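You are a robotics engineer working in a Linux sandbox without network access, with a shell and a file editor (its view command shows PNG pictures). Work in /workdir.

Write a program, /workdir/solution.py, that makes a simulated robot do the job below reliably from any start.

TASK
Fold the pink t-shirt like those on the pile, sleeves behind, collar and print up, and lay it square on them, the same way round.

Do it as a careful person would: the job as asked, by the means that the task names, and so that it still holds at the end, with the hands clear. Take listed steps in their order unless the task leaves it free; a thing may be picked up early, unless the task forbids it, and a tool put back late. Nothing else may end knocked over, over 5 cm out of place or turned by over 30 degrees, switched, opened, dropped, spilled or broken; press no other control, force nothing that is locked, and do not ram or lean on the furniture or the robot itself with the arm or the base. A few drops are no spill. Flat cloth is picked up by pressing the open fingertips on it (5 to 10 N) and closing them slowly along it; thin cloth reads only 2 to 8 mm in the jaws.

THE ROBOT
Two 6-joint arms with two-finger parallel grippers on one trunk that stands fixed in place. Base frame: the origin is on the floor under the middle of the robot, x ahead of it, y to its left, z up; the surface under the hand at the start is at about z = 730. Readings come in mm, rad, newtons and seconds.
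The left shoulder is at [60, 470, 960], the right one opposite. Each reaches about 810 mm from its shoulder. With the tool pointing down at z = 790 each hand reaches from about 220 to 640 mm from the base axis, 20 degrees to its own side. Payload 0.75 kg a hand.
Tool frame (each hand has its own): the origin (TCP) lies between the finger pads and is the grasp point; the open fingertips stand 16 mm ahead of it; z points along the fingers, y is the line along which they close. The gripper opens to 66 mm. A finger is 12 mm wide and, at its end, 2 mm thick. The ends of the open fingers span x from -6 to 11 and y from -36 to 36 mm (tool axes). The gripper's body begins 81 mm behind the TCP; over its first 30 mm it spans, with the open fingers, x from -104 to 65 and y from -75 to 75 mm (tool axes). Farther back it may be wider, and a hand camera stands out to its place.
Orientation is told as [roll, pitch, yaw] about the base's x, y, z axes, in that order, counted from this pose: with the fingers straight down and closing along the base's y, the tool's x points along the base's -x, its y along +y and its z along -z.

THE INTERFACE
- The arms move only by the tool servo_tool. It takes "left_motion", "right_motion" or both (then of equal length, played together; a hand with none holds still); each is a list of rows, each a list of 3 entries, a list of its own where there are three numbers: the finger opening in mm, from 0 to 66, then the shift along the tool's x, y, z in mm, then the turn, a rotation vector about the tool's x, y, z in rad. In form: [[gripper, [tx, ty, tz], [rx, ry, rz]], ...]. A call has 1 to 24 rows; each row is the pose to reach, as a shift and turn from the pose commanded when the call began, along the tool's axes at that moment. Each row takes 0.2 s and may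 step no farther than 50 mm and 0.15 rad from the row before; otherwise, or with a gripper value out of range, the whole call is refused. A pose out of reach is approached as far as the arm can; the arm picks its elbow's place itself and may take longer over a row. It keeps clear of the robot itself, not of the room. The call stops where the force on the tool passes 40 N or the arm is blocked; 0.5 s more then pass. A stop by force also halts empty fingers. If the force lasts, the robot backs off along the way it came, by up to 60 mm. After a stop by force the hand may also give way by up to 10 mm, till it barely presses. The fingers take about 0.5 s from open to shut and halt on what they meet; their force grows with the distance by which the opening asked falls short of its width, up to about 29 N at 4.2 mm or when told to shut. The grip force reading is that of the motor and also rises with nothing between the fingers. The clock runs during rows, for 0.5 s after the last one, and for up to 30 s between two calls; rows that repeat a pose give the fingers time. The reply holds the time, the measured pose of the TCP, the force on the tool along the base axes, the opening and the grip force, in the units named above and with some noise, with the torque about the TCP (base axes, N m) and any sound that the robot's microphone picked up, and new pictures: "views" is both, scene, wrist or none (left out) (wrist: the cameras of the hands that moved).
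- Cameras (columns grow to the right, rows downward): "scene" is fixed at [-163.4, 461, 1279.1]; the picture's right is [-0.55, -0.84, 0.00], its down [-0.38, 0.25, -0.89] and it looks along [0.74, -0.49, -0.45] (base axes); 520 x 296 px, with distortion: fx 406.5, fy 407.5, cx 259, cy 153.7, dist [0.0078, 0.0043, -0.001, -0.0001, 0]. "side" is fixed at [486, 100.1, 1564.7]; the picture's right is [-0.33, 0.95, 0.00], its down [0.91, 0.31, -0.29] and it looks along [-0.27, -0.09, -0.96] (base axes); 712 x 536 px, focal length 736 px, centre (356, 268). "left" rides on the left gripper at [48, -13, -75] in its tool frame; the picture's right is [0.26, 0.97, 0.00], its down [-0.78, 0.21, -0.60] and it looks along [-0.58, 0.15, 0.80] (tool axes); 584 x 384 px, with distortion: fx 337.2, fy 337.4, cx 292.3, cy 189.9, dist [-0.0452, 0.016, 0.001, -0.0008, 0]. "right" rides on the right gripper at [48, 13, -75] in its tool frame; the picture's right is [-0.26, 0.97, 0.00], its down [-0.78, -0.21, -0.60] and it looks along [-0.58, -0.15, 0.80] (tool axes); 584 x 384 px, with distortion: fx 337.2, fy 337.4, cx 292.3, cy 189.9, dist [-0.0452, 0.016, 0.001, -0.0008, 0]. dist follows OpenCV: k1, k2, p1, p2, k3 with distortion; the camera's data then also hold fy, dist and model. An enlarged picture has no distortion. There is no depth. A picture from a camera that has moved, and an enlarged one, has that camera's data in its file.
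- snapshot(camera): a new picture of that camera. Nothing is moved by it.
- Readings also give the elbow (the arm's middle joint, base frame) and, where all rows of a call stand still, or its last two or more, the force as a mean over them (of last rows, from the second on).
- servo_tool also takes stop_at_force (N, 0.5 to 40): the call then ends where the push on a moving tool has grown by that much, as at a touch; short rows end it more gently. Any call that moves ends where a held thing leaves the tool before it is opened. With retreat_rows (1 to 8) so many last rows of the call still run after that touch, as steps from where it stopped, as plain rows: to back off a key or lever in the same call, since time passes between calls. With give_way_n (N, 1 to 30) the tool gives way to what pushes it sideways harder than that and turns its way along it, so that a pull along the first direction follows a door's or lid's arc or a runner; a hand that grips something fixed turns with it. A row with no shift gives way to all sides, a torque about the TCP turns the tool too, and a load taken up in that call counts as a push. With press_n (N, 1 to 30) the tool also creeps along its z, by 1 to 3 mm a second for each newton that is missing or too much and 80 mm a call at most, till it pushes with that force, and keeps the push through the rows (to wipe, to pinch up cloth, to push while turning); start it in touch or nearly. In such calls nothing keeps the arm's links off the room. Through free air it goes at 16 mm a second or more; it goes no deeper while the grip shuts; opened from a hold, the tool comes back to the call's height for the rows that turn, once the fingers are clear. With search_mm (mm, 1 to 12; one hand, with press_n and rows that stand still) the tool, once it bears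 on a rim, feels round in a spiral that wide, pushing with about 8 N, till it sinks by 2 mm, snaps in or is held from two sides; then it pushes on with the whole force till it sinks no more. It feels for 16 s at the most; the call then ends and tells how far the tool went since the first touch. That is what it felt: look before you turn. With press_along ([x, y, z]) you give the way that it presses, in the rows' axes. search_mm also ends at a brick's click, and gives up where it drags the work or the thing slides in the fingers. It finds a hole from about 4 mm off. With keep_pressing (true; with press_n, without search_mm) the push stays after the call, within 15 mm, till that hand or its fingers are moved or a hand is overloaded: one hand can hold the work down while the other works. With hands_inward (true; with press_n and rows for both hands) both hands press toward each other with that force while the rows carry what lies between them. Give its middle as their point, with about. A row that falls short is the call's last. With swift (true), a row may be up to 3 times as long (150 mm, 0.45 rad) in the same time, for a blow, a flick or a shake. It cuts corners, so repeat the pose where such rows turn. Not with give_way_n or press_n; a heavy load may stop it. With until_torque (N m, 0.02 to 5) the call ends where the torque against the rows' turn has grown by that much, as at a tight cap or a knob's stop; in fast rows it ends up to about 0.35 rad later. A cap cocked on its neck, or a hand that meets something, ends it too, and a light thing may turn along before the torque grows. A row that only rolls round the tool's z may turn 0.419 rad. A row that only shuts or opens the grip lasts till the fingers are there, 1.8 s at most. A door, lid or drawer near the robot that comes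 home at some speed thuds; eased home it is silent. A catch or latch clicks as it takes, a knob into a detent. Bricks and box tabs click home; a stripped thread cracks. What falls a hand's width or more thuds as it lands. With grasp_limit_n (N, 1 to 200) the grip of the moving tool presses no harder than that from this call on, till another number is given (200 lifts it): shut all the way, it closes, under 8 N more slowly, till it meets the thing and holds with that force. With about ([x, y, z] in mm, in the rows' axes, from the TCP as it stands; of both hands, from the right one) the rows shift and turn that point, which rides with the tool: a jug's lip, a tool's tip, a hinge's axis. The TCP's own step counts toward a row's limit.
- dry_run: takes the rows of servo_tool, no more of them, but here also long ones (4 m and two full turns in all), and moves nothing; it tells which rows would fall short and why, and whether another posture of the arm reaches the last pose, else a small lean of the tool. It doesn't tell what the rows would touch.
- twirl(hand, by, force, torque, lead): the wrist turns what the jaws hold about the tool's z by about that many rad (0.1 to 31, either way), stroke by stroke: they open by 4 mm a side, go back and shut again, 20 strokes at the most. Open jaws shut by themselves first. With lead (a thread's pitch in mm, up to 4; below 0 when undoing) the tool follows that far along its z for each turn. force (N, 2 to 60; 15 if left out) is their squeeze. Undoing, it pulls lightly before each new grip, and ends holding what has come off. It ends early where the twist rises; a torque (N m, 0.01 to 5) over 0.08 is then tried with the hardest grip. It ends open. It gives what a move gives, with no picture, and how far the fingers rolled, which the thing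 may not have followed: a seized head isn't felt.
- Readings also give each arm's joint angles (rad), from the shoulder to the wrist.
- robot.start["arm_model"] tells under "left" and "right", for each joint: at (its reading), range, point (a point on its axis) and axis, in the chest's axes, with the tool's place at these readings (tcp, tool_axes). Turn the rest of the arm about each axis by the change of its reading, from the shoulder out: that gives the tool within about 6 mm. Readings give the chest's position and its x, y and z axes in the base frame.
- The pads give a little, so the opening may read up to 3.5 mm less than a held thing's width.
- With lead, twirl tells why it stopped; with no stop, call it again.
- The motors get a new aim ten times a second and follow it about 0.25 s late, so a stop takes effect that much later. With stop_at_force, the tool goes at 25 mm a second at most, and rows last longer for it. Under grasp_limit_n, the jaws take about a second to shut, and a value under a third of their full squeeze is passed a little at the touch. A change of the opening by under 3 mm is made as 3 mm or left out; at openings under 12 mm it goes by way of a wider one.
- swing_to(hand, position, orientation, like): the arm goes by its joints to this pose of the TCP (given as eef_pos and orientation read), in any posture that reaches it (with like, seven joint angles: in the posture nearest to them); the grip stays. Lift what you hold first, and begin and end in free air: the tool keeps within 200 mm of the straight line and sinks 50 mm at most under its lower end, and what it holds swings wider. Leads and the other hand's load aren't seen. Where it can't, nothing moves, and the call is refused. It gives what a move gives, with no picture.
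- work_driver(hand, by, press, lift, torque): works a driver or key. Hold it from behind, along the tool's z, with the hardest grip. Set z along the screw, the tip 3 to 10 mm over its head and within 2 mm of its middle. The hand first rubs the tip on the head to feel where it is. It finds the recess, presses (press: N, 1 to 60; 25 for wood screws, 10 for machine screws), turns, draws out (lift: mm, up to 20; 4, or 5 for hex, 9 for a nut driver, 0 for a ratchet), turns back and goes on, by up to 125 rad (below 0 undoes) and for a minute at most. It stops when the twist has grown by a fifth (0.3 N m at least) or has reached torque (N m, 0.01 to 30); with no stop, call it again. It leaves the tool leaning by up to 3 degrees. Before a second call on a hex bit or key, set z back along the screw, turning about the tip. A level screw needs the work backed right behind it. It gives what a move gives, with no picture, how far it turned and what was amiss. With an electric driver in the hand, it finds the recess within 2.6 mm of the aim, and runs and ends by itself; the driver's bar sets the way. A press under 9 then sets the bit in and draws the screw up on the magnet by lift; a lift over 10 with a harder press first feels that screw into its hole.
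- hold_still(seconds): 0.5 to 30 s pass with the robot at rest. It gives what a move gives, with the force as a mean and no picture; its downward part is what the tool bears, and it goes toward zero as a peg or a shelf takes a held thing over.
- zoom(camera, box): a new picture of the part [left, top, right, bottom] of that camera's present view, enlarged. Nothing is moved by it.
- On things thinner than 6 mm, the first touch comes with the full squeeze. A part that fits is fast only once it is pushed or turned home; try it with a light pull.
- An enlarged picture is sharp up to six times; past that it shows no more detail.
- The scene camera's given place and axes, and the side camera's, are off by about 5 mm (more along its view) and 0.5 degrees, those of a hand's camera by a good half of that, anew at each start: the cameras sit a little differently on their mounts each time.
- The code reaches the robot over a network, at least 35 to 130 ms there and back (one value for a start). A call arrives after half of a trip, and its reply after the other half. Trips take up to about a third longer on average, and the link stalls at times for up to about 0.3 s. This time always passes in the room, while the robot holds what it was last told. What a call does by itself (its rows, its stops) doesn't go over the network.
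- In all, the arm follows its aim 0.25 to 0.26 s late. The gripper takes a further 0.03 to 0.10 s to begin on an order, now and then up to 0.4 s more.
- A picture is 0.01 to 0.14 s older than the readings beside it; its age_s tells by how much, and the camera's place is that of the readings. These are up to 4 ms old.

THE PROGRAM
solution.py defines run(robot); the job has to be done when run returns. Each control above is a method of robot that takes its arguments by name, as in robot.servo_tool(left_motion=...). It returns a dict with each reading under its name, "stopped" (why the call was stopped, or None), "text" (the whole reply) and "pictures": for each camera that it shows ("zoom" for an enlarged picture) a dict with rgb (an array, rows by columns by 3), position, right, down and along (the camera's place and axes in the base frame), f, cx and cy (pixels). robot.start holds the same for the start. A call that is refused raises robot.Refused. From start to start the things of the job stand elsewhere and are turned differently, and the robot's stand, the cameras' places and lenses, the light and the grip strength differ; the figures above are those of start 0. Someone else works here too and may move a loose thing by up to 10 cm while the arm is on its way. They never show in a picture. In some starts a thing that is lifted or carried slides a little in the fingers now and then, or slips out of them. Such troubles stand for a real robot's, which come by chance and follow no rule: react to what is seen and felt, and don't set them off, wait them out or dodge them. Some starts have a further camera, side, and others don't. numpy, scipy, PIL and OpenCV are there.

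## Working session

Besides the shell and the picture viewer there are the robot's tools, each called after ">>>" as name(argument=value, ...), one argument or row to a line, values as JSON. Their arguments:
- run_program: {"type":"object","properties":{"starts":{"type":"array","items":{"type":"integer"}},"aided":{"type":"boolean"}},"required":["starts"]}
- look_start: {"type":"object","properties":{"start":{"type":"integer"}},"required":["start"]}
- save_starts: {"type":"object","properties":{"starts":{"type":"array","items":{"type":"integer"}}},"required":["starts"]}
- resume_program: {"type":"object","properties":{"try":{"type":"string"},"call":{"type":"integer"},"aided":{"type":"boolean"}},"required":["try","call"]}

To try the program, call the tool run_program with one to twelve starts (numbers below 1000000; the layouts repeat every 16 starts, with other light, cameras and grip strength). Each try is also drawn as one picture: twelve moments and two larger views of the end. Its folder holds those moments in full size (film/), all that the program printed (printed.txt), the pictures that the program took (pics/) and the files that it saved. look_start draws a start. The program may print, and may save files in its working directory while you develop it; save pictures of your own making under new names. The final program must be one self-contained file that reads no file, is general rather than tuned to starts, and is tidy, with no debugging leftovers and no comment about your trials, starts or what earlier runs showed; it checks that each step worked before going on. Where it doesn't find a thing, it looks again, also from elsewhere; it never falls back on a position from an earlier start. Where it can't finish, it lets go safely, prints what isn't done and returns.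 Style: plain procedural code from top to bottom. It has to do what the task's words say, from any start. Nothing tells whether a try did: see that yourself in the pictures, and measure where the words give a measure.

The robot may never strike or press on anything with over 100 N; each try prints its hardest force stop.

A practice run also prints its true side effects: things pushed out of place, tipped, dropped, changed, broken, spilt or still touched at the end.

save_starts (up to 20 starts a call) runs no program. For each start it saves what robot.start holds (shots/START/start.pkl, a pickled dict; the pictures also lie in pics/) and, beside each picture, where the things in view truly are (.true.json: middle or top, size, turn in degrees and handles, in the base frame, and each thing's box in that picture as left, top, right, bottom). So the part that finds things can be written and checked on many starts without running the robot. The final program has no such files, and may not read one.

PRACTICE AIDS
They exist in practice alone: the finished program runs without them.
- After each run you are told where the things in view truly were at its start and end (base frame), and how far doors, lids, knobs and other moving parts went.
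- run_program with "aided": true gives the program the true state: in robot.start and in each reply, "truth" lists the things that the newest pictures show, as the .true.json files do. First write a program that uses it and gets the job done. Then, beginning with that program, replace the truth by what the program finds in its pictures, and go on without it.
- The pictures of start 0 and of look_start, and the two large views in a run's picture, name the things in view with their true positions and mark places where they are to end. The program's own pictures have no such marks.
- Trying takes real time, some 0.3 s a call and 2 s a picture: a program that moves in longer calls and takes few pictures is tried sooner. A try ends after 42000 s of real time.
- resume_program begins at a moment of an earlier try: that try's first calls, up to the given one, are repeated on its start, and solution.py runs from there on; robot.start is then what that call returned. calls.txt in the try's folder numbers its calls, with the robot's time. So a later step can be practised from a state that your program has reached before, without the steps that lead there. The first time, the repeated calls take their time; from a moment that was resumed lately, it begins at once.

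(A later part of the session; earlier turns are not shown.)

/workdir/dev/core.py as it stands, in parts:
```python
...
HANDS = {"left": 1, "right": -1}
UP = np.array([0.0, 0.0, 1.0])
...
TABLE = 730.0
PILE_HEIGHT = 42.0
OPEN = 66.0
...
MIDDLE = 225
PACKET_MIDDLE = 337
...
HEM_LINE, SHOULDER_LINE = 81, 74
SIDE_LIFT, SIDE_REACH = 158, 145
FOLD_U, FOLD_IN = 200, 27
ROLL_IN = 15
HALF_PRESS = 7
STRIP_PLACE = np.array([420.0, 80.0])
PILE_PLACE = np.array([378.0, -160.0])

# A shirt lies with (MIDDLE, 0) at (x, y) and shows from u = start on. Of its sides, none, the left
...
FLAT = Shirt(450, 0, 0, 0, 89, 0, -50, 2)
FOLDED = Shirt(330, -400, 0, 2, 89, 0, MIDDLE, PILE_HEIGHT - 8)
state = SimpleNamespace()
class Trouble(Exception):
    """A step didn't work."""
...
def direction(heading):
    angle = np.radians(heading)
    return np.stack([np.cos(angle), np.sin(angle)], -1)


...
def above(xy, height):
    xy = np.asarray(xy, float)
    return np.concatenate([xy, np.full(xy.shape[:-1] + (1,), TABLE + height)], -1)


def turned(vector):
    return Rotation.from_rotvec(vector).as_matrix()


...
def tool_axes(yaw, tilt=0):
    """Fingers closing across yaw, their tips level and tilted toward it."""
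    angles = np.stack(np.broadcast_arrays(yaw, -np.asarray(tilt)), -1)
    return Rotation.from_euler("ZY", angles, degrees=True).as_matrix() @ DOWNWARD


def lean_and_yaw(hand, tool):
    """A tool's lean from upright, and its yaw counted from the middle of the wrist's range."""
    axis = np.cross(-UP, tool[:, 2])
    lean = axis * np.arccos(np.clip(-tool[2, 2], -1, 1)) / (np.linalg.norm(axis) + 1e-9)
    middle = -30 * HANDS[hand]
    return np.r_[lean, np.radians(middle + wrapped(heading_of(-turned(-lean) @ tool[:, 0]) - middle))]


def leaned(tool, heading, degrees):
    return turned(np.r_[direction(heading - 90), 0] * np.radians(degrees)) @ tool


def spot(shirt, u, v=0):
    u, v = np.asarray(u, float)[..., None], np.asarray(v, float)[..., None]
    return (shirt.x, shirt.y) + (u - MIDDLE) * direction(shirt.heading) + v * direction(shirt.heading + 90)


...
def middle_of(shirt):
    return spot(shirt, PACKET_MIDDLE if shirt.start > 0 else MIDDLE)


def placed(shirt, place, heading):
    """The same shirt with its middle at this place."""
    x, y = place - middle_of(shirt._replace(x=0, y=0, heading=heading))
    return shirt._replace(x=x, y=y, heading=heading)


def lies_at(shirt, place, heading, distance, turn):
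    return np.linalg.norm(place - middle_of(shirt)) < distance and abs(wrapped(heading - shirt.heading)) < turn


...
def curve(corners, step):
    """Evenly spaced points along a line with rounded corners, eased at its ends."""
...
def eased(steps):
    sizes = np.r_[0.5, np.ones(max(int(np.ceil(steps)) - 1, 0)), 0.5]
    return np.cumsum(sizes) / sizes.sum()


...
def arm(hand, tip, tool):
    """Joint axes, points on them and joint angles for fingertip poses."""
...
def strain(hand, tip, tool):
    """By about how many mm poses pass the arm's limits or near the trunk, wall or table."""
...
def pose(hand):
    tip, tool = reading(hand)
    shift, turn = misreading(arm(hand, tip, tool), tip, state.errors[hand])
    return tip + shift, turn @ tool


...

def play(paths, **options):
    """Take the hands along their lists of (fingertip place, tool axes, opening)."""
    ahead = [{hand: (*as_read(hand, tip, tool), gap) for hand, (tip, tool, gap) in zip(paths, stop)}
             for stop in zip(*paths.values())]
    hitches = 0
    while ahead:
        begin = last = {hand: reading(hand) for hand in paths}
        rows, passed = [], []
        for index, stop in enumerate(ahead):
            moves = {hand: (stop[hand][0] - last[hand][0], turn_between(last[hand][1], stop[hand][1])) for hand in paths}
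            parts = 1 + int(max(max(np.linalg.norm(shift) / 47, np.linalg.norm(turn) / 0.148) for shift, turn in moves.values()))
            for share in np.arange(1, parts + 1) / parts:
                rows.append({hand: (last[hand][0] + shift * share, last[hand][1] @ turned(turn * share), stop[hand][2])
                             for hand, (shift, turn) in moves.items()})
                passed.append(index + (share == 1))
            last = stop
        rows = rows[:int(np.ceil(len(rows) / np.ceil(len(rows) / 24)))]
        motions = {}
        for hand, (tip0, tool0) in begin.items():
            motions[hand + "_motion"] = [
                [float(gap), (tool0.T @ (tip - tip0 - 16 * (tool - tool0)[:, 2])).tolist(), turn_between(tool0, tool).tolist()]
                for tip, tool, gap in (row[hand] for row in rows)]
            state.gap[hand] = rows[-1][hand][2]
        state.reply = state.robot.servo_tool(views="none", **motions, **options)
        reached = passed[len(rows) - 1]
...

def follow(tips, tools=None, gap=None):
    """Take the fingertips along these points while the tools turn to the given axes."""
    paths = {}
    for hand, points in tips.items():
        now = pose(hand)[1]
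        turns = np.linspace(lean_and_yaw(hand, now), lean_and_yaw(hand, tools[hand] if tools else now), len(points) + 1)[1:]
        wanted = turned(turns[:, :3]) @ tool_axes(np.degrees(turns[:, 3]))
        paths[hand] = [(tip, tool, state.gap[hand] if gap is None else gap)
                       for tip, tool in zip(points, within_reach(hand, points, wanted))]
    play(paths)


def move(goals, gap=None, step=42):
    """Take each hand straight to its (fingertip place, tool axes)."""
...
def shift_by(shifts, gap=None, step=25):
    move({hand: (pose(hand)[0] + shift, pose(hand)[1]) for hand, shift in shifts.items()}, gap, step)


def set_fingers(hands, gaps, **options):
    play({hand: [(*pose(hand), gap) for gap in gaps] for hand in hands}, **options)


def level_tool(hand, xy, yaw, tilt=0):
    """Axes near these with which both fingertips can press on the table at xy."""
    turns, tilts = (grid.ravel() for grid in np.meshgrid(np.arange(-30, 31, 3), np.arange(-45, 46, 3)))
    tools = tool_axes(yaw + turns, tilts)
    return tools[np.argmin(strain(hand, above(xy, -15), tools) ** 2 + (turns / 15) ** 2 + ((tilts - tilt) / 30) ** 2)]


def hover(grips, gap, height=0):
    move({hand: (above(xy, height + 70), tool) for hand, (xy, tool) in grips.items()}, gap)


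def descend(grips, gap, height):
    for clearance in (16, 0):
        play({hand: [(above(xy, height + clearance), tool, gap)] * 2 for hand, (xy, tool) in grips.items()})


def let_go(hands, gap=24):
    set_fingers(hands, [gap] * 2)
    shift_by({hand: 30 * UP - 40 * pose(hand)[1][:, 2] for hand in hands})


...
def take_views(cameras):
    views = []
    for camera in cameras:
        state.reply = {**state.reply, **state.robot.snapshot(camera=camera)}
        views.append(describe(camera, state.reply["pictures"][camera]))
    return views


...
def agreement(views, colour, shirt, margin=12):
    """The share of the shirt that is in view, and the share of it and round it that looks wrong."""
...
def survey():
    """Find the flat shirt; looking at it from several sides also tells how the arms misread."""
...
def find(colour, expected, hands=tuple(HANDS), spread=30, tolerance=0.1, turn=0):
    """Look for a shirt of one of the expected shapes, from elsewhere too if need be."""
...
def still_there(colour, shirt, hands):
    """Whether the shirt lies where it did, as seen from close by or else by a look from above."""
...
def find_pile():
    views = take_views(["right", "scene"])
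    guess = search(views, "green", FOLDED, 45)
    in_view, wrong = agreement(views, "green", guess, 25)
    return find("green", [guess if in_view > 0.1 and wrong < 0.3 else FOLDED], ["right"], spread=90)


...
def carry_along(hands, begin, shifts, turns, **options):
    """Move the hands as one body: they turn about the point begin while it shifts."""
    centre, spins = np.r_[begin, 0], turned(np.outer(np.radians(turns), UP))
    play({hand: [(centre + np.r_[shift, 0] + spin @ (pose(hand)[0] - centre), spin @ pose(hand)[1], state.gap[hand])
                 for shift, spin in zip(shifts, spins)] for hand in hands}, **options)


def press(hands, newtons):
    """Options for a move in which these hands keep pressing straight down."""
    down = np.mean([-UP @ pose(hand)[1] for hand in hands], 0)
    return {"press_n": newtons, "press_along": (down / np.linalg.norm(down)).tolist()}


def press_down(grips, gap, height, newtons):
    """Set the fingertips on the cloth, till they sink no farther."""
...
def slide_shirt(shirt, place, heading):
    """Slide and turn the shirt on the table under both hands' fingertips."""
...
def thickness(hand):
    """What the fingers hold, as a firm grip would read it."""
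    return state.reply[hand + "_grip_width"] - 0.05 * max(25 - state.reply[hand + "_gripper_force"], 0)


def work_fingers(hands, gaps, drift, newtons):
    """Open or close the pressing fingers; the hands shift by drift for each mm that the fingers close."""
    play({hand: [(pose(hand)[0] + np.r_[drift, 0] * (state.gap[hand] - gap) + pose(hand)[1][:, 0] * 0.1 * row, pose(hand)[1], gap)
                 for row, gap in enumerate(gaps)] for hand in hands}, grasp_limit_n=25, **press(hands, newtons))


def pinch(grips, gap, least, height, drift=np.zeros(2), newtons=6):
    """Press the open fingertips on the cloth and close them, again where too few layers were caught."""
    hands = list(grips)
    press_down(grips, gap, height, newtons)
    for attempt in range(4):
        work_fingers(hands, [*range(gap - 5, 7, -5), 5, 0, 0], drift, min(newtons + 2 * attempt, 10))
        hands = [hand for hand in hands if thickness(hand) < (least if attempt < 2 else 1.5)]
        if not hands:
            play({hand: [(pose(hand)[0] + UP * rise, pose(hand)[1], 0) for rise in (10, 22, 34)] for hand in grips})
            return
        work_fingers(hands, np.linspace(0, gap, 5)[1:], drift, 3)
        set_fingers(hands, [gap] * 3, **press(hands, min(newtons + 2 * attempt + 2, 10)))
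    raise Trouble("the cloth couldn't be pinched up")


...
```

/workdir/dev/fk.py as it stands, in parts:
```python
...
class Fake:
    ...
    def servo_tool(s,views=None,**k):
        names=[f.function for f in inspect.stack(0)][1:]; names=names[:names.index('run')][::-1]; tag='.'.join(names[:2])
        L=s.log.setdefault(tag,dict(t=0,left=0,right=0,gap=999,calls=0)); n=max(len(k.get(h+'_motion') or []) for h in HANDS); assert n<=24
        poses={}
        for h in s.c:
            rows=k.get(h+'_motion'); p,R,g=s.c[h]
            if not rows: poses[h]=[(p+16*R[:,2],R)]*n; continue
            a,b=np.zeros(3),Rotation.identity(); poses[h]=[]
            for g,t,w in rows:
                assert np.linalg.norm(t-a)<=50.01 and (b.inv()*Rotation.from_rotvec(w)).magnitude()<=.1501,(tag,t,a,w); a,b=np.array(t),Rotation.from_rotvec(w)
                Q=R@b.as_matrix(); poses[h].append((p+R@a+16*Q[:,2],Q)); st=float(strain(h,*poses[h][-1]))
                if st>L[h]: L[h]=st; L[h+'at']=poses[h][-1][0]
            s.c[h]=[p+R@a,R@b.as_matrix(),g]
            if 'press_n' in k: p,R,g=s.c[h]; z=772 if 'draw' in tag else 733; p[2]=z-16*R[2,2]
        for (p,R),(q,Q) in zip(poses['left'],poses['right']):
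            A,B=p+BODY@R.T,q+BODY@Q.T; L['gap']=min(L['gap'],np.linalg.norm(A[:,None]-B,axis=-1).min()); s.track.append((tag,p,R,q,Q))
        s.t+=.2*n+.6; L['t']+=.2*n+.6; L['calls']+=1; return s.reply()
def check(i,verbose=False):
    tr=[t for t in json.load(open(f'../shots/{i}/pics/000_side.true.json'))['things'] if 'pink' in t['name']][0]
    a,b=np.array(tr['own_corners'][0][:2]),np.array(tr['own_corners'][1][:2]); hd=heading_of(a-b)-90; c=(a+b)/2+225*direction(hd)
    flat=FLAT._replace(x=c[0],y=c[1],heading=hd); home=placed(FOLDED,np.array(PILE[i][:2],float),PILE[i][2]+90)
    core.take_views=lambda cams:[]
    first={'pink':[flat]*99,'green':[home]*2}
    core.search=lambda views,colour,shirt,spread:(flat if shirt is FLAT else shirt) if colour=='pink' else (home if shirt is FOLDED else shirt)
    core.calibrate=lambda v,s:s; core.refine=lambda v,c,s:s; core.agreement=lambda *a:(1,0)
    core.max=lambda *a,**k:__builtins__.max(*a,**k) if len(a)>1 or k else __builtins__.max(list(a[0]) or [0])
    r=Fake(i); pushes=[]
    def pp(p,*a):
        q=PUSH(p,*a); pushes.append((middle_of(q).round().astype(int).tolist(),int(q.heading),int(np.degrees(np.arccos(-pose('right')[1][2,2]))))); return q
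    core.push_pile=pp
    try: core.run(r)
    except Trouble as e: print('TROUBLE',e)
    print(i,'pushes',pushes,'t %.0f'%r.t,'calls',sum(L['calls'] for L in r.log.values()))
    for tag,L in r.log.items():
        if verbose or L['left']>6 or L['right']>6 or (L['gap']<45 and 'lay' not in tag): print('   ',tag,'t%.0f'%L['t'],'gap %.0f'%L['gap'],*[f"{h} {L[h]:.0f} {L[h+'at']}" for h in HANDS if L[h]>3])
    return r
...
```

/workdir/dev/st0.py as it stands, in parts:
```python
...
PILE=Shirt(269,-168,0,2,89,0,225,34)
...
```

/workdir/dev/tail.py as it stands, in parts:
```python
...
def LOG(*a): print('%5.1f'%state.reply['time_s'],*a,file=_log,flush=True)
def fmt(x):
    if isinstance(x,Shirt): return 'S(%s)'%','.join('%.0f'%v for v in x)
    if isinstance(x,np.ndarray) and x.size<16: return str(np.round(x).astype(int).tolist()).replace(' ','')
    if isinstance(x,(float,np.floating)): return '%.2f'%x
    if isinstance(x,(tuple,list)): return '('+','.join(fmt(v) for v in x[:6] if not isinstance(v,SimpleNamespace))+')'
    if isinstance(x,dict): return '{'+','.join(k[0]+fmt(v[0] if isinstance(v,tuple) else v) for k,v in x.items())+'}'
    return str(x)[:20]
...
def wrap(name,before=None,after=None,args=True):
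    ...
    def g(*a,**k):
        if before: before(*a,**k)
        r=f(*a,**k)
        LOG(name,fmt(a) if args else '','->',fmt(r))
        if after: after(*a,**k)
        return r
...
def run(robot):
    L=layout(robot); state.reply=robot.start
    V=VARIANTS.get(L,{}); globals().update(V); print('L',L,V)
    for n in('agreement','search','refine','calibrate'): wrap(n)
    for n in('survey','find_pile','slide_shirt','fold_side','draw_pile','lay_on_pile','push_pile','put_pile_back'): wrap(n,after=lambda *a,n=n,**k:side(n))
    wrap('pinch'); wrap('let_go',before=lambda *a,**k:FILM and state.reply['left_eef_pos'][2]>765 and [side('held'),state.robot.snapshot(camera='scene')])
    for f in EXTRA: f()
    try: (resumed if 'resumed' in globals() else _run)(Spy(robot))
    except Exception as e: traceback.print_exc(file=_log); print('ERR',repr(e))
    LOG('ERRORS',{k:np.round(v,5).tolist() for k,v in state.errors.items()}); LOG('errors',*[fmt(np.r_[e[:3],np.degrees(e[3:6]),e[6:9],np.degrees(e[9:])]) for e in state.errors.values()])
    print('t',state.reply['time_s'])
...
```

View /workdir/dev/a.png

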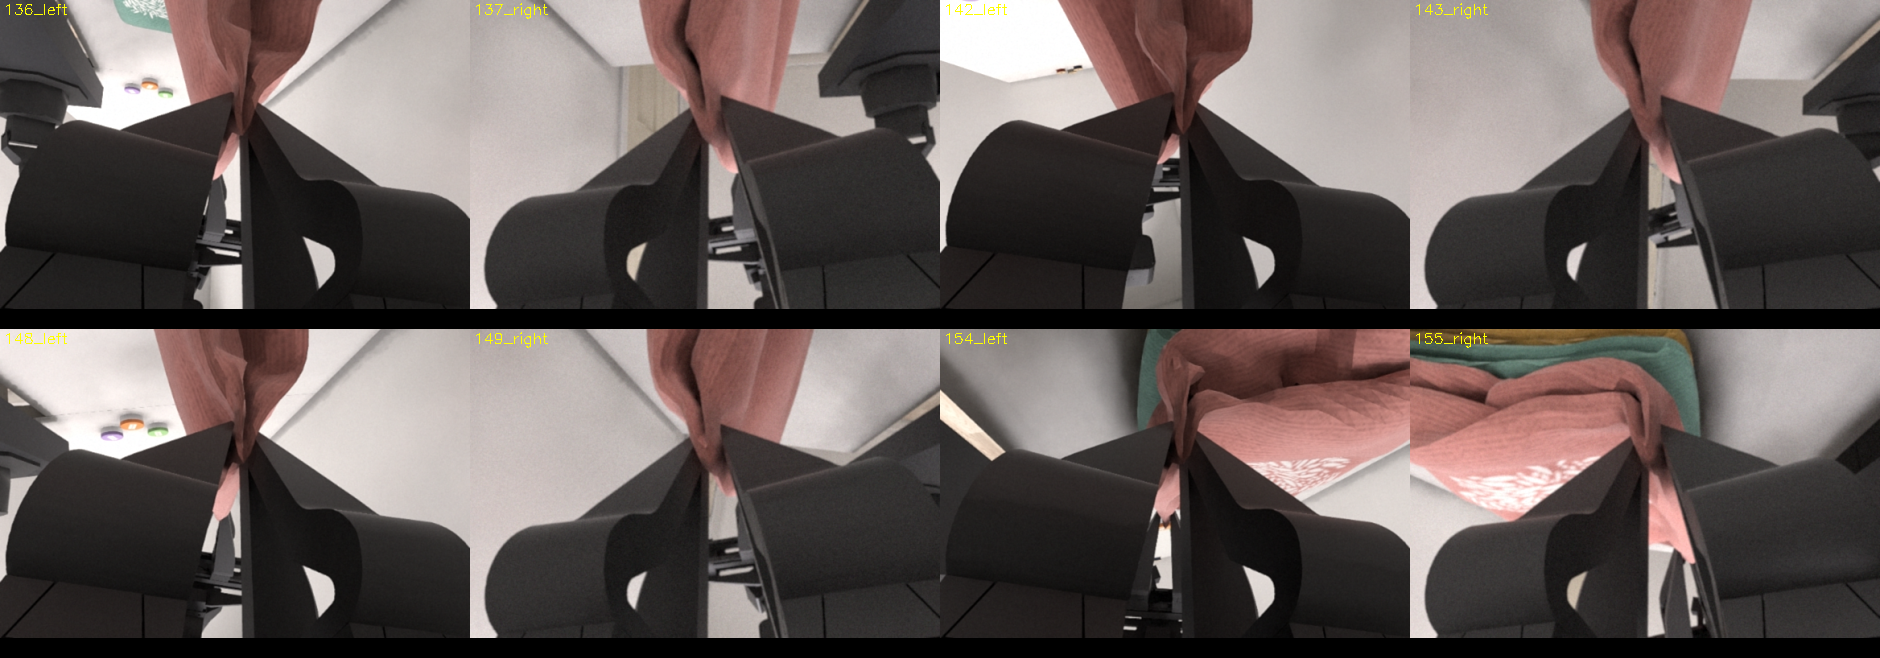

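```bash
cd /workdir/dev; python - <<'E'
from core import *
state.wall=640
def worst(px,py,h,tilt=45):
    pile=placed(FOLDED,np.array([px,py]),h); out=[]
    for along,z,lean in ((135,285,15),(110,255,20),(80,222,20),(0,130,25),(-100,18,30)):
        o=[]
        for hand,s in HANDS.items():
            tip=above(spot(pile,PACKET_MIDDLE+along,s*66),42+z); tool=leaned(tool_axes(h-s*90,tilt),h,lean)
            j=arm(hand,tip,tool); o.append('%3.0f/%2.0f'%(j.span,strain(hand,tip,tool)))
        out.append(' '.join(o))
    return ' | '.join(out)
for p in ((378,-160,0),(378,-160,20),(378,-130,0),(378,-130,20),(378,-110,15),(400,-110,15),(400,-110,25),(420,-100,20)): print(p,worst(*p))
for p in ((378,-130,20),(400,-110,15)): print(p,'t55',worst(*p,55))
for sx,sy,h in ((420,80,0),(420,120,0),(420,120,15),(420,140,15),(410,160,15)):
    S=placed(FLAT,np.array([sx,sy]),h); o=[]
    for z,tilt,lean in ((-15,30,0),(150,38,5),(300,45,12),(327,45,15)):
        for hand,s in HANDS.items():
            tip=above(spot(S,200,s*66),z); tool=leaned(tool_axes(h-s*90,tilt),h,lean); o.append('%3.0f/%2.0f'%(arm(hand,tip,tool).span,strain(hand,tip,tool)))
    print(sx,sy,h,o)
E
```

```text
(378, -160, 0) 632/47 489/ 0 | 596/11 440/ 0 | 566/ 0 399/ 0 | 490/ 9 281/ 0 | 437/76 173/69
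(378, -160, 20) 569/ 0 558/ 0 | 545/ 0 510/ 0 | 526/ 0 469/ 0 | 489/ 0 352/ 0 | 492/48 234/ 0
(378, -130, 0) 613/28 495/ 0 | 575/ 0 447/ 0 | 544/ 0 407/ 0 | 465/15 292/ 0 | 408/93 190/81
(378, -130, 20) 549/ 0 566/ 0 | 523/ 0 518/ 0 | 502/ 0 477/ 0 | 462/ 0 360/ 0 | 463/48 242/ 0
(378, -110, 15) 551/ 0 555/ 0 | 520/ 0 506/ 0 | 495/ 0 466/ 0 | 441/23 348/ 0 | 426/40 232/19
(400, -110, 15) 565/ 0 573/ 0 | 533/ 0 525/ 0 | 508/ 0 485/ 0 | 452/25 368/ 0 | 431/35 251/10
(400, -110, 25) 537/ 0 608/23 | 512/ 0 560/ 0 | 493/ 0 521/ 0 | 458/ 0 405/ 0 | 466/35 289/10
(420, -100, 20) 557/ 0 611/26 | 528/ 0 563/ 0 | 504/ 0 524/ 0 | 454/14 408/ 0 | 443/25 291/10
(378, -130, 20) t55 520/ 0 562/ 0 | 494/ 0 517/ 0 | 474/16 478/ 0 | 435/22 368/ 0 | 440/53 263/ 0
(400, -110, 15) t55 539/ 0 568/ 0 | 508/ 0 523/ 0 | 483/ 0 484/ 0 | 428/115 374/ 0 | 410/70 268/ 0
420 80 0 ['403/ 0', '507/ 0', '383/ 0', '483/ 0', '412/ 0', '500/ 0', '420/ 0', '507/ 0']
420 120 0 ['383/ 0', '537/ 0', '365/ 0', '513/ 0', '397/ 0', '527/ 0', '405/ 0', '534/ 0']
420 120 15 ['351/ 0', '567/ 0', '330/ 0', '545/ 0', '365/ 0', '558/ 0', '377/ 0', '562/ 0']
420 140 15 ['341/ 0', '581/ 3', '321/ 0', '560/ 0', '357/ 0', '571/ 0', '369/ 0', '576/ 0']
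410 160 15 ['323/ 0', '590/25', '303/ 0', '568/ 0', '343/ 0', '579/ 0', '356/ 0', '583/ 0']
```

```bash
cd /workdir/dev; cp core.py core_014.py; python - <<'E'
from core import *
state.wall=640
def worst(px,py,h,tilt,lean):
    pile=placed(FOLDED,np.array([px,py]),h); out=[]
    for along,z in ((130,280),(80,222),(0,130),(-75,50),(-100,18)):
        o=[]
        for hand,s in HANDS.items():
            tip=above(spot(pile,PACKET_MIDDLE+along,s*66),42+z); tool=leaned(tool_axes(h-s*90,tilt),h,lean)
            j=arm(hand,tip,tool); o.append('%3.0f/%.1f/%2.0f'%(j.span,j.bend,strain(hand,tip,tool)))
        out.append(' '.join(o))
    return ' | '.join(out)
for p in ((385,-140,20),(395,-140,18),(400,-150,20)):
  for t,l in ((45,12),(45,20),(55,12),(38,12)): print(p,t,l,worst(*p,t,l))
E
```

```text
(385, -140, 20) 45 12 560/0.8/ 0 570/1.5/ 0 | 521/0.6/ 0 502/1.3/ 0 | 479/0.3/ 1 398/1.0/ 0 | 466/0.2/22 312/0.9/ 0 | 467/0.2/28 288/0.8/ 5
(385, -140, 20) 45 20 550/0.7/ 0 549/1.4/ 0 | 514/0.5/ 0 480/1.2/ 0 | 476/0.3/ 0 376/1.0/ 0 | 467/0.3/ 8 292/0.8/17 | 470/0.3/39 268/0.8/55
(385, -140, 20) 55 12 530/0.6/ 0 566/1.5/ 0 | 492/0.3/ 0 499/1.4/ 0 | 452/0.0/57 400/1.2/ 0 | 442/0.2/67 321/1.0/ 0 | 445/0.3/64 300/1.0/29
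(385, -140, 20) 38 12 582/1.1/ 0 574/1.5/ 0 | 544/0.8/ 0 504/1.3/ 0 | 501/0.5/ 0 398/1.0/ 0 | 486/0.4/ 0 309/0.8/ 0 | 487/0.3/18 283/0.7/ 0
(395, -140, 18) 45 12 571/0.9/ 0 572/1.5/ 0 | 531/0.6/ 0 503/1.3/ 0 | 484/0.3/ 0 400/1.0/ 0 | 466/0.1/31 314/0.9/ 0 | 465/0.2/30 290/0.8/ 3
(395, -140, 18) 45 20 561/0.8/ 0 551/1.3/ 0 | 522/0.5/ 0 482/1.2/ 0 | 479/0.3/ 5 378/0.9/ 0 | 465/0.2/11 294/0.8/15 | 466/0.3/26 270/0.8/57
(395, -140, 18) 55 12 543/0.6/ 0 567/1.5/ 0 | 502/0.4/ 0 501/1.3/ 0 | 457/0.1/45 401/1.2/ 0 | 442/0.2/93 322/1.0/ 0 | 443/0.3/84 301/1.0/28
(395, -140, 18) 38 12 593/1.1/ 8 577/1.5/ 0 | 553/0.8/ 0 507/1.3/ 0 | 506/0.5/ 0 400/1.0/ 0 | 486/0.3/ 0 312/0.7/ 0 | 485/0.3/18 285/0.7/ 0
(400, -150, 20) 45 12 575/0.9/ 0 581/1.6/ 0 | 537/0.6/ 0 512/1.3/ 0 | 495/0.3/ 0 409/1.1/ 0 | 480/0.2/20 324/0.9/ 0 | 481/0.2/20 300/0.9/ 0
(400, -150, 20) 45 20 566/0.8/ 0 560/1.4/ 0 | 529/0.6/ 0 491/1.2/ 0 | 491/0.3/ 0 388/1.0/ 0 | 481/0.3/ 1 304/0.9/12 | 483/0.3/24 280/0.8/54
(400, -150, 20) 55 12 546/0.6/ 0 577/1.6/ 5 | 508/0.4/ 0 511/1.4/ 0 | 468/0.0/51 412/1.2/ 0 | 456/0.2/66 334/1.1/ 0 | 459/0.3/63 313/1.0/23
(400, -150, 20) 38 12 598/1.2/13 584/1.6/ 0 | 560/0.8/ 0 514/1.3/ 0 | 517/0.5/ 0 408/1.0/ 0 | 501/0.4/ 0 320/0.8/ 0 | 501/0.4/18 294/0.7/ 0
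```

```bash
cd /workdir/dev; python - <<'E'
s=open('core.py').read()
def rep(a,b,n=1):
    global s
    assert s.count(a)==n,(a,s.count(a)); s=s.replace(a,b)
rep('''STRIP_PLACE = np.array([420.0, 80.0])
PILE_PLACE = np.array([378.0, -160.0])
''','''STRIP_PLACE, STRIP_HEADING = np.array([420.0, 110.0]), 8
PILE_PLACE, PILE_HEADING = np.array([390.0, -145.0]), 19
''')
rep('def play(paths, **options):\n    """Take the hands along their lists of (fingertip place, tool axes, opening)."""',
    'def play(paths, per_call=24, **options):\n    """Take the hands along their lists of (fingertip place, tool axes, opening).\n\n    Each call starts from the readings, so short calls keep closer to the path.\n    """')
rep('np.ceil(len(rows) / 24)','np.ceil(len(rows) / per_call)')
rep('def follow(tips, tools=None, gap=None):','def follow(tips, tools=None, gap=None, per_call=24):')
rep('    play(paths)\n','    play(paths, per_call)\n')
i=s.index('def pinch('); 
s=s[:i]+'''def holding(hands):
    return all(thickness(hand) > 1.4 for hand in hands)


def pinch(grips, gap, least, height, newtons, drift=np.zeros(2)):
    """Press the open fingertips on the cloth, close them and lift a little; tell whether they hold it."""
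    hands = list(grips)
    press_down(grips, gap, height, newtons)
    for attempt in range(3):
        work_fingers(hands, [*range(gap - 5, 7, -5), 5, 0, 0], drift, min(newtons + 2 * attempt, 10))
        hands = [hand for hand in hands if thickness(hand) < least]
        if not hands or attempt == 2 or (attempt == 1 and not holding(hands)):
            break
        work_fingers(hands, np.linspace(0, gap, 5)[1:], drift, 3)
        set_fingers(hands, [gap] * 3, **press(hands, min(newtons + 2 * attempt + 2, 10)))
    if holding(grips):
        play({hand: [(pose(hand)[0] + UP * rise, pose(hand)[1], 0) for rise in (10, 22, 34)] for hand in grips})
    if holding(grips):
        return True
    let_go(grips, gap)
    return False


def fold_side(shirt):
    """Lift the next side along its fold line, let the flap hang, and lay the shirt back on top of it."""
    folds, gap = shirt.folds + 1, 44
    side = 1 if folds == 1 else -1
    for attempt in range(4):
        ends = {"left": (398 - 6 * attempt, SHOULDER_LINE), "right": (HEM_U + 10 * attempt, HEM_LINE)}
        inward = -side * direction(shirt.heading + 90)
        places = {hand: spot(shirt, u, side * (v + gap / 2)) for hand, (u, v) in ends.items()}
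        grips = {hand: (xy, level_tool(hand, xy, shirt.heading - 90 - 90 * HANDS[hand])) for hand, xy in places.items()}
        hover(grips, gap)
        if still_there("pink", shirt, HANDS) and pinch(grips, gap, 2.5, shirt.height, 6, inward / 2):
            line = {hand: spot(shirt, u + 3 * HANDS[hand], side * v) for hand, (u, v) in ends.items()}
            reach, lift = SIDE_REACH, SIDE_LIFT
            for corners in ([(0, 15), (8, 40), (0.35 * reach, 0.72 * lift), (0.8 * reach, lift), (reach, lift)],
                            [(reach, lift), (reach - 22, lift - 42), (0.42 * reach, 46), (12, 17), (-6, 12)]):
                follow({hand: np.array([above(line[hand] + inward * d, z) for d, z in curve(corners, 28)]) for hand in HANDS},
                       {hand: tool for hand, (_, tool) in grips.items()})
            let_go(HANDS)
        shirt = find("pink", [shirt._replace(folds=folds, height=10), shirt])
        if shirt.folds == folds and shirt.width < 115:
            return shirt
        shirt = shirt._replace(folds=folds - 1)
    raise Trouble("a side of it didn't fold under")


def draw_pile():
    """Slide the pile under the right hand's fingertips to where both hands reach over it."""
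    for _ in range(5):
        pile, centre = state.pile, middle_of(state.pile)
        if lies_at(pile, PILE_PLACE, PILE_HEADING, 22, 9):
            return
        grips = {"right": (centre, level_tool("right", centre, pile.heading + 60))}
        hover(grips, OPEN, PILE_HEIGHT)
        if still_there("green", pile, list(grips)):
            state.home = state.home or pile
            press_down(grips, OPEN, PILE_HEIGHT, 9)
            way, turn = (PILE_PLACE - centre) * 1.03, PILE_HEADING - pile.heading
            shares = eased(max(np.linalg.norm(way) / 18, abs(turn) / 5))
            carry_along(grips, centre, np.outer(shares, way), shares * turn, **press(grips, 9))
            shift_by({"right": 70 * UP}, step=35)
            pile = placed(pile, PILE_PLACE, PILE_HEADING)
        state.pile = find("green", [pile], ["right"], spread=45)
    if not lies_at(state.pile, PILE_PLACE, PILE_HEADING, 45, 20):
        raise Trouble("the pile couldn't be drawn within reach")


def carry_strip(corners, apart, step, tilt, lean, per_call=24):
    """Take the strip's fold through corners of (place, height, heading), held at v = apart on either side."""
    points = curve([(*xy, height, heading) for xy, height, heading in corners], step)
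    heading = points[-1, 3]
    follow({hand: above(points[:, :2] + side * (apart + 2) * direction(points[:, 3] + 90), 0) + np.outer(points[:, 2], UP)
            for hand, side in HANDS.items()},
           {hand: leaned(tool_axes(heading - side * 90, tilt), heading, lean) for hand, side in HANDS.items()}, per_call=per_call)


def lift_strip(shirt):
    """Pinch the strip where it is to fold in half and raise it till both halves hang; tell where it is held."""
    gap = 50
    for _ in range(4):
        apart = max(shirt.width - FOLD_IN, 56)
        places = {hand: spot(shirt, FOLD_U, side * apart) for hand, side in HANDS.items()}
        grips = {hand: (xy, level_tool(hand, xy, shirt.heading - HANDS[hand] * 90, 30)) for hand, xy in places.items()}
        hover(grips, gap)
        if agreement(take_views(["scene"]), "green", state.pile, 20)[1] > 0.25:
            state.pile = find_pile()
            draw_pile()
        elif still_there("pink", shirt, HANDS) and pinch(grips, gap, HALF_LEAST, shirt.height, HALF_PRESS):
            low, high = ((spot(shirt, FOLD_U), height, shirt.heading) for height in (20, 130))
            carry_strip([low, high], apart, 30, 36, 4)
            if holding(HANDS):
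                return high, apart
            carry_strip([high, low], apart, 30, 30, 0)
            let_go(HANDS)
        shirt = find("pink", [shirt])
    raise Trouble("it couldn't be lifted by its middle")


def lay_on_pile(shirt):
    """Lift the strip by its middle and lay it on the pile, from the collar end to the fold."""
    held, apart = lift_strip(shirt)
    pile = state.pile
    top, landed, low, down = ((spot(pile, PACKET_MIDDLE + along), PILE_HEIGHT + height, pile.heading)
                              for along, height in ((130, 280), (60, 200), (-75, 50), (-100, 18)))
    carry_strip([held, (held[0], PILE_HEIGHT + 260, held[2]), (held[0], PILE_HEIGHT + 285, held[2]), top], apart, 30, HANG_TILT, 12)
    if not holding(HANDS):
        raise Trouble("it slipped out of the fingers")
    carry_strip([top, landed], apart, 15, HANG_TILT, 12, per_call=2)
    carry_strip([landed, low, down], apart, 24, 33, 14, per_call=4)
    let_go(HANDS)
    state.pile, state.top = pile._replace(height=PILE_HEIGHT + 22), "pink"
    state.pile = find("pink", [state.pile], tolerance=0.25)
    if not lies_at(state.pile, middle_of(pile), pile.heading, 25, 15):
        raise Trouble("it came to lie askew")


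def push_plan(pile, side):
    """A push on one side of the pile, along a gentle curve toward its home, and what it leaves to do."""
    normal, depth = pile.heading + side, 92 if side % 180 else 114
    centre, shares = middle_of(pile), eased(11)

    def path(values):
        steps = np.diff(shares, prepend=0) * values[0]
        bends = np.repeat(values[1:], 3) * steps
        return np.cumsum(direction(normal + np.cumsum(bends) - bends / 2) * steps[:, None], 0), np.cumsum(bends)

    def miss(values):
        shifts, turns = path(values)
        return np.r_[(centre + shifts[-1] - middle_of(state.home)) / 15, (pile.heading + turns[-1] - state.home.heading) / 8, 3 * values[1:]]

    fit = optimize.least_squares(miss, [50, 0, 0, 0, 0], bounds=([5] + [-0.24] * 4, [520] + [0.24] * 4), x_scale=[1000, 1, 1, 1, 1])
    shifts, turns = path(fit.x)
    contact = centre - depth * direction(normal) - 95 * fit.x[1:].mean() * direction(normal + 90)
    begin = contact - 28 * direction(normal)
    spins = turned(np.outer(np.radians(turns), UP))
    tips = np.vstack([above(begin, 8), above(centre + shifts, 8) + spins @ np.r_[contact - centre, 0]])
    tilts = np.arange(28, -1, -2)
    tools = np.concatenate([tool_axes(normal, tilts), tool_axes(normal + 180, -tilts)])
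    strains = strain("right", tips[:, None], np.concatenate([tools[None], spins[:, None] @ tools])).max(0)
    best = np.argmin(strains + np.tile(28 - tilts, 2) / 4)
    return SimpleNamespace(begin=begin, contact=contact, tool=tools[best], shifts=shifts, turns=turns, normal=normal,
                           cost=fit.cost + (strains[best] / 12) ** 2)


def push_pile(pile):
    """Push the pile toward its home with the right hand's two fingertips; tell where it should be now."""
    push = min((push_plan(pile, side) for side in (-90, 0, 90, 180)), key=lambda plan: plan.cost)
    grips = {"right": (push.begin, push.tool)}
    hover(grips, OPEN, 30)
    descend(grips, OPEN, 11)
    if pose("right")[0][2] > TABLE + 25:
        shift_by({"right": 90 * UP})
        return pile
    play({"right": [(above(xy, 11), push.tool, OPEN) for xy in np.linspace(push.begin, push.contact, 3)[1:]]})
    rows = np.linspace(0, 11, max(round(np.linalg.norm(push.shifts[-1]) / 16), 3))
    x, y, turns = (np.interp(rows, range(12), column) for column in (*push.shifts.T, push.turns))
    carry_along(grips, middle_of(pile), np.c_[x, y], turns, per_call=8)
    back = np.r_[direction(push.normal + turns[-1]) * -30, 0]
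    follow({"right": pose("right")[0] + np.array([back / 2, back, back + 45 * UP, back + 90 * UP])})
    return placed(pile, middle_of(pile) + push.shifts[-1], pile.heading + turns[-1])


def put_pile_back():
    if state.home is None:
        return
    pile, place = state.pile, middle_of(state.home)
    for attempt in range(5):
        if lies_at(pile, place, state.home.heading, 20 + 4 * attempt, 12 + 3 * attempt):
            return
        pile = find(state.top, [push_pile(pile)], ["right"], spread=21, tolerance=0.25, turn=140)
    if not lies_at(pile, place, state.home.heading, 42, 26):
        raise Trouble("it didn't follow the pushes")


def work_place(shirt, pile):
    """Where the flat shirt can turn clear of the wall and the pile."""
    corners = spot(pile, np.linspace(MIDDLE, 449, 9), 105)
    room = np.sqrt(np.maximum(295 ** 2 - (corners[:, 0] - 400) ** 2, 0))
    return np.array([400, np.clip(max((corners[:, 1] + room).max(), min(shirt.y + 90, 40)), -40, 140)])


def fold_and_stack():
    shirt = survey()
    state.wall = spot(shirt, 449)[0] + 35
    state.pile = find_pile()
    if shirt.y < -45:
        shirt = slide_shirt(shirt, np.array([min(shirt.x, 440), 20]), shirt.heading)
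    shirt = slide_shirt(shirt, work_place(shirt, state.pile), 90)
    shirt = fold_side(fold_side(shirt))
    shirt = slide_shirt(shirt, STRIP_PLACE, STRIP_HEADING)
    draw_pile()
    lay_on_pile(shirt)


def stand_clear():
    """Lower and let go of any cloth still held, and take the hands up and to their sides."""
    shut = [hand for hand in HANDS if state.gap[hand] == 0]
    if shut:
        shift_by({hand: UP * min(TABLE + 100 - pose(hand)[0][2], 0) for hand in shut})
        let_go(shut, OPEN)
    low = [hand for hand in HANDS if pose(hand)[0][2] < TABLE + 140]
    if low:
        shift_by({hand: UP * (TABLE + 150 - pose(hand)[0][2]) for hand in low})
    move({hand: (np.array([330, 380 * side, 1020.0]), tool_axes(-side * 60)) for hand, side in HANDS.items()})


def run(robot):
    state.robot, state.reply, state.wall = robot, robot.start, 680
    state.gap = dict.fromkeys(HANDS, OPEN)
    state.errors = {"left": np.zeros(15), "right": np.zeros(15), "scene": np.zeros(6)}
    state.pile, state.home, state.top = None, None, "green"
    for step, failure in ((fold_and_stack, "The pink t-shirt isn't folded square on the pile"),
                          (stand_clear, "The hands aren't clear"),
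                          (put_pile_back, "The pile isn't back in its place"),
                          (stand_clear, "The hands aren't clear")):
        try:
            step()
        except (Trouble, robot.Refused) as trouble:
            print("%s: %s." % (failure, trouble))
'''
rep('ROLL_IN = 15\nHALF_PRESS = 7\n','HANG_TILT = 45\nHALF_PRESS, HALF_LEAST = 7, 4.4\nHEM_U = 28\n')
open('core.py','w').write(s)
f=open('fk.py').read()
f=f.replace("names[:names.index('run')][::-1]; tag='.'.join(names[:2])","names[:names.index('run')][::-1]; tag='.'.join(names[1:3] if names[0]=='fold_and_stack' else names[:2])")
f=f.replace("int(np.degrees(np.arccos(-pose('right')[1][2,2])))))","int(np.degrees(np.arccos(-pose('right')[1][2,2]))),int(np.degrees(lean_and_yaw('right',pose('right')[1])[3]))))")
f=f.replace("print(i,'pushes'","print(i,PILE[i][:2],PILE[i][2]+90,'pushes'")
open('fk.py','w').write(f)
E
python fk.py $(seq 0 15) 2>&1 | cut -c1-170
```

```text
0 (438, -336) -9 pushes [([433, -338], -5, 19, -95)] t 143 calls 82
1 (475, -314) 29 pushes [([473, -315], 29, 23, -60)] t 142 calls 82
2 (422, -545) 30 pushes [([424, -545], 28, 23, -61)] t 150 calls 84
    slide_shirt.find t5 gap 31
3 (439, -446) -19 pushes [([437, -447], -16, 19, -106)] t 146 calls 83
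4 (378, -385) -1 pushes [([383, -386], -3, 21, -93)] t 144 calls 82
5 (502, -547) 21 pushes [([502, -547], 20, 23, -69)] t 165 calls 93
    slide_shirt.find t8 gap 32
6 (398, -393) -11 pushes [([399, -393], -10, 19, -100)] t 145 calls 82
7 (440, -347) 4 pushes [([439, -347], 5, 21, -84)] t 142 calls 82
8 (430, -580) 6 pushes [([431, -580], 5, 21, -84)] t 164 calls 93
9 (495, -423) -25 pushes [([484, -432], -11, 19, -101)] t 148 calls 83
10 (399, -294) -17 pushes [([398, -296], -13, 17, -103)] t 141 calls 82
    slide_shirt.find t5 gap 42
11 (453, -517) 1 pushes [([453, -517], 1, 21, -88)] t 161 calls 91
12 (540, -391) -25 pushes [([518, -412], 1, 21, -88), ([521, -374], -8, 27, 81)] t 162 calls 90
13 (474, -528) 30 pushes [([475, -528], 28, 23, -61)] t 164 calls 92
    slide_shirt.find t8 gap 30
14 (383, -454) -9 pushes [([384, -454], -9, 19, -99)] t 146 calls 83
    slide_shirt.find t5 gap 30
15 (434, -475) 12 pushes [([435, -475], 11, 21, -78)] t 147 calls 83
```

```bash
cd /workdir/dev; for i in $(ls ../shots | sort -n); do [ -f ../shots/$i/pics/000_side.png ] && echo -n "$i:y " || echo -n "$i:n "; done; echo; cat st.py; python - <<'E'
s=open('core.py').read()
s=s.replace("cost=fit.cost + (strains[best] / 12) ** 2)","cost=fit.cost + (strains[best] / 12) ** 2 + (side > 0))")
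open('core.py','w').write(s)
t=open('tail.py').read()
t=t.replace("'push_pile','put_pile_back'): wrap","'push_pile','stand_clear'): wrap")
t=t.replace("LOG(name,fmt(a) if args else '','->',fmt(r))","LOG(name,fmt(a) if args else '','->',fmt(r if r is not None else state.pile))")
t=t.replace("    wrap('pinch');","    wrap('carry_strip',after=lambda *a,**k:[LOG('  lean',[fmt(np.degrees(lean_and_yaw(h,pose(h)[1]))) for h in HANDS]),side('carry')],args=False); wrap('pinch');")
open('tail.py','w').write(t)
E
echo "VARIANTS={}" > v3.py; cat core.py tail.py v3.py > ../solution.py
```

```text
0:y 1:y 2:y 3:y 4:y 5:y 6:y 7:y 8:y 9:y 10:y 11:y 12:y 13:y 14:y 15:y 16:y 17:y 18:y 19:y 20:y 21:y 22:y 23:y 100:y 101:y 102:y 103:y 1000:y 1001:y 1002:y 1003:y 50000:y 50001:y 500002:y 900003:y 
# st.py RUN stage[:nth] cols scale [starts]  -> side-camera top views at a logged stage, with the pile's true box
import sys,glob,re,json,numpy as np,cv2
from util import *
run,stage,cols,s=sys.argv[1],sys.argv[2],int(sys.argv[3]),float(sys.argv[4]); only=sys.argv[5:]
stage,*nth=stage.split(':'); nth=int(nth[0]) if nth else 0
ims=[]
for d in sorted(glob.glob(f'/workdir/runs/{run}_*'),key=lambda d:int(d.split('start')[1])):
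    st=d.split('start')[1]
    if only and st not in only: continue
    L=open(d+'/log.txt').read().split('\n'); fs=[f for f in sorted(glob.glob(d+'/pics/*_side.png')) if '/000_' not in f]
    T=[i for i,l in enumerate(L) if ' TRUE ' in l and 'green' not in l]
    ks=[k for k,i in enumerate(T) if L[i].split()[2]==stage]
    if len(ks)<=(nth if nth>=0 else -nth-1) or len(fs)<=ks[nth]: continue
    k=ks[nth]; i=T[k]; w=L[i].split(); C=np.array(json.loads(w[3])); c=np.array(json.loads(w[4]),float); g=None
    if 'TRUE green' in L[i+1]: v=L[i+1].split(); g=np.array(json.loads(v[3])[:2],float),float(v[4])+90
    onp=c[2]>765
    if onp and g: c=np.r_[g[0],0]
    R=165 if onp else 290
    xr,yr=(c[0]-R,c[0]+R),(c[1]-R,c[1]+R); sc=2*R/s; im=np.ascontiguousarray(topview(loadpic(fs[k]),792 if onp else 738,xr,yr,sc)[:int(s),:int(s)])
    px=lambda P:np.int32(np.round(np.c_[(yr[1]-P[:,1])/sc,(xr[1]-P[:,0])/sc]))
    if onp and g:
        a=np.radians(g[1]); E=np.array([[np.cos(a),np.sin(a)],[-np.sin(a),np.cos(a)]])
        for m,col in((0,(0,0,255)),(25,(255,0,0)),(-25,(255,0,0))): cv2.polylines(im,[px(g[0]+np.array([[1,1],[1,-1],[-1,-1],[-1,1]])*[114.5+m,94.5+m]@E)],True,col,1)
    else: im=grid(im,xr,yr,sc)
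    for p in px(C): cv2.circle(im,tuple(map(int,p)),3,(0,120,0),1)
    cv2.putText(im,st+' '+open(d+'/printed.txt').readline().strip().replace("'",'')[2:50],(3,im.shape[0]-5),0,.42,(200,0,0)); ims.append(im)
while len(ims)%cols: ims.append(ims[0]*0)
Image.fromarray(np.vstack([np.hstack(ims[i:i+cols]) for i in range(0,len(ims),cols)])).save('/workdir/dev/a.png')
```

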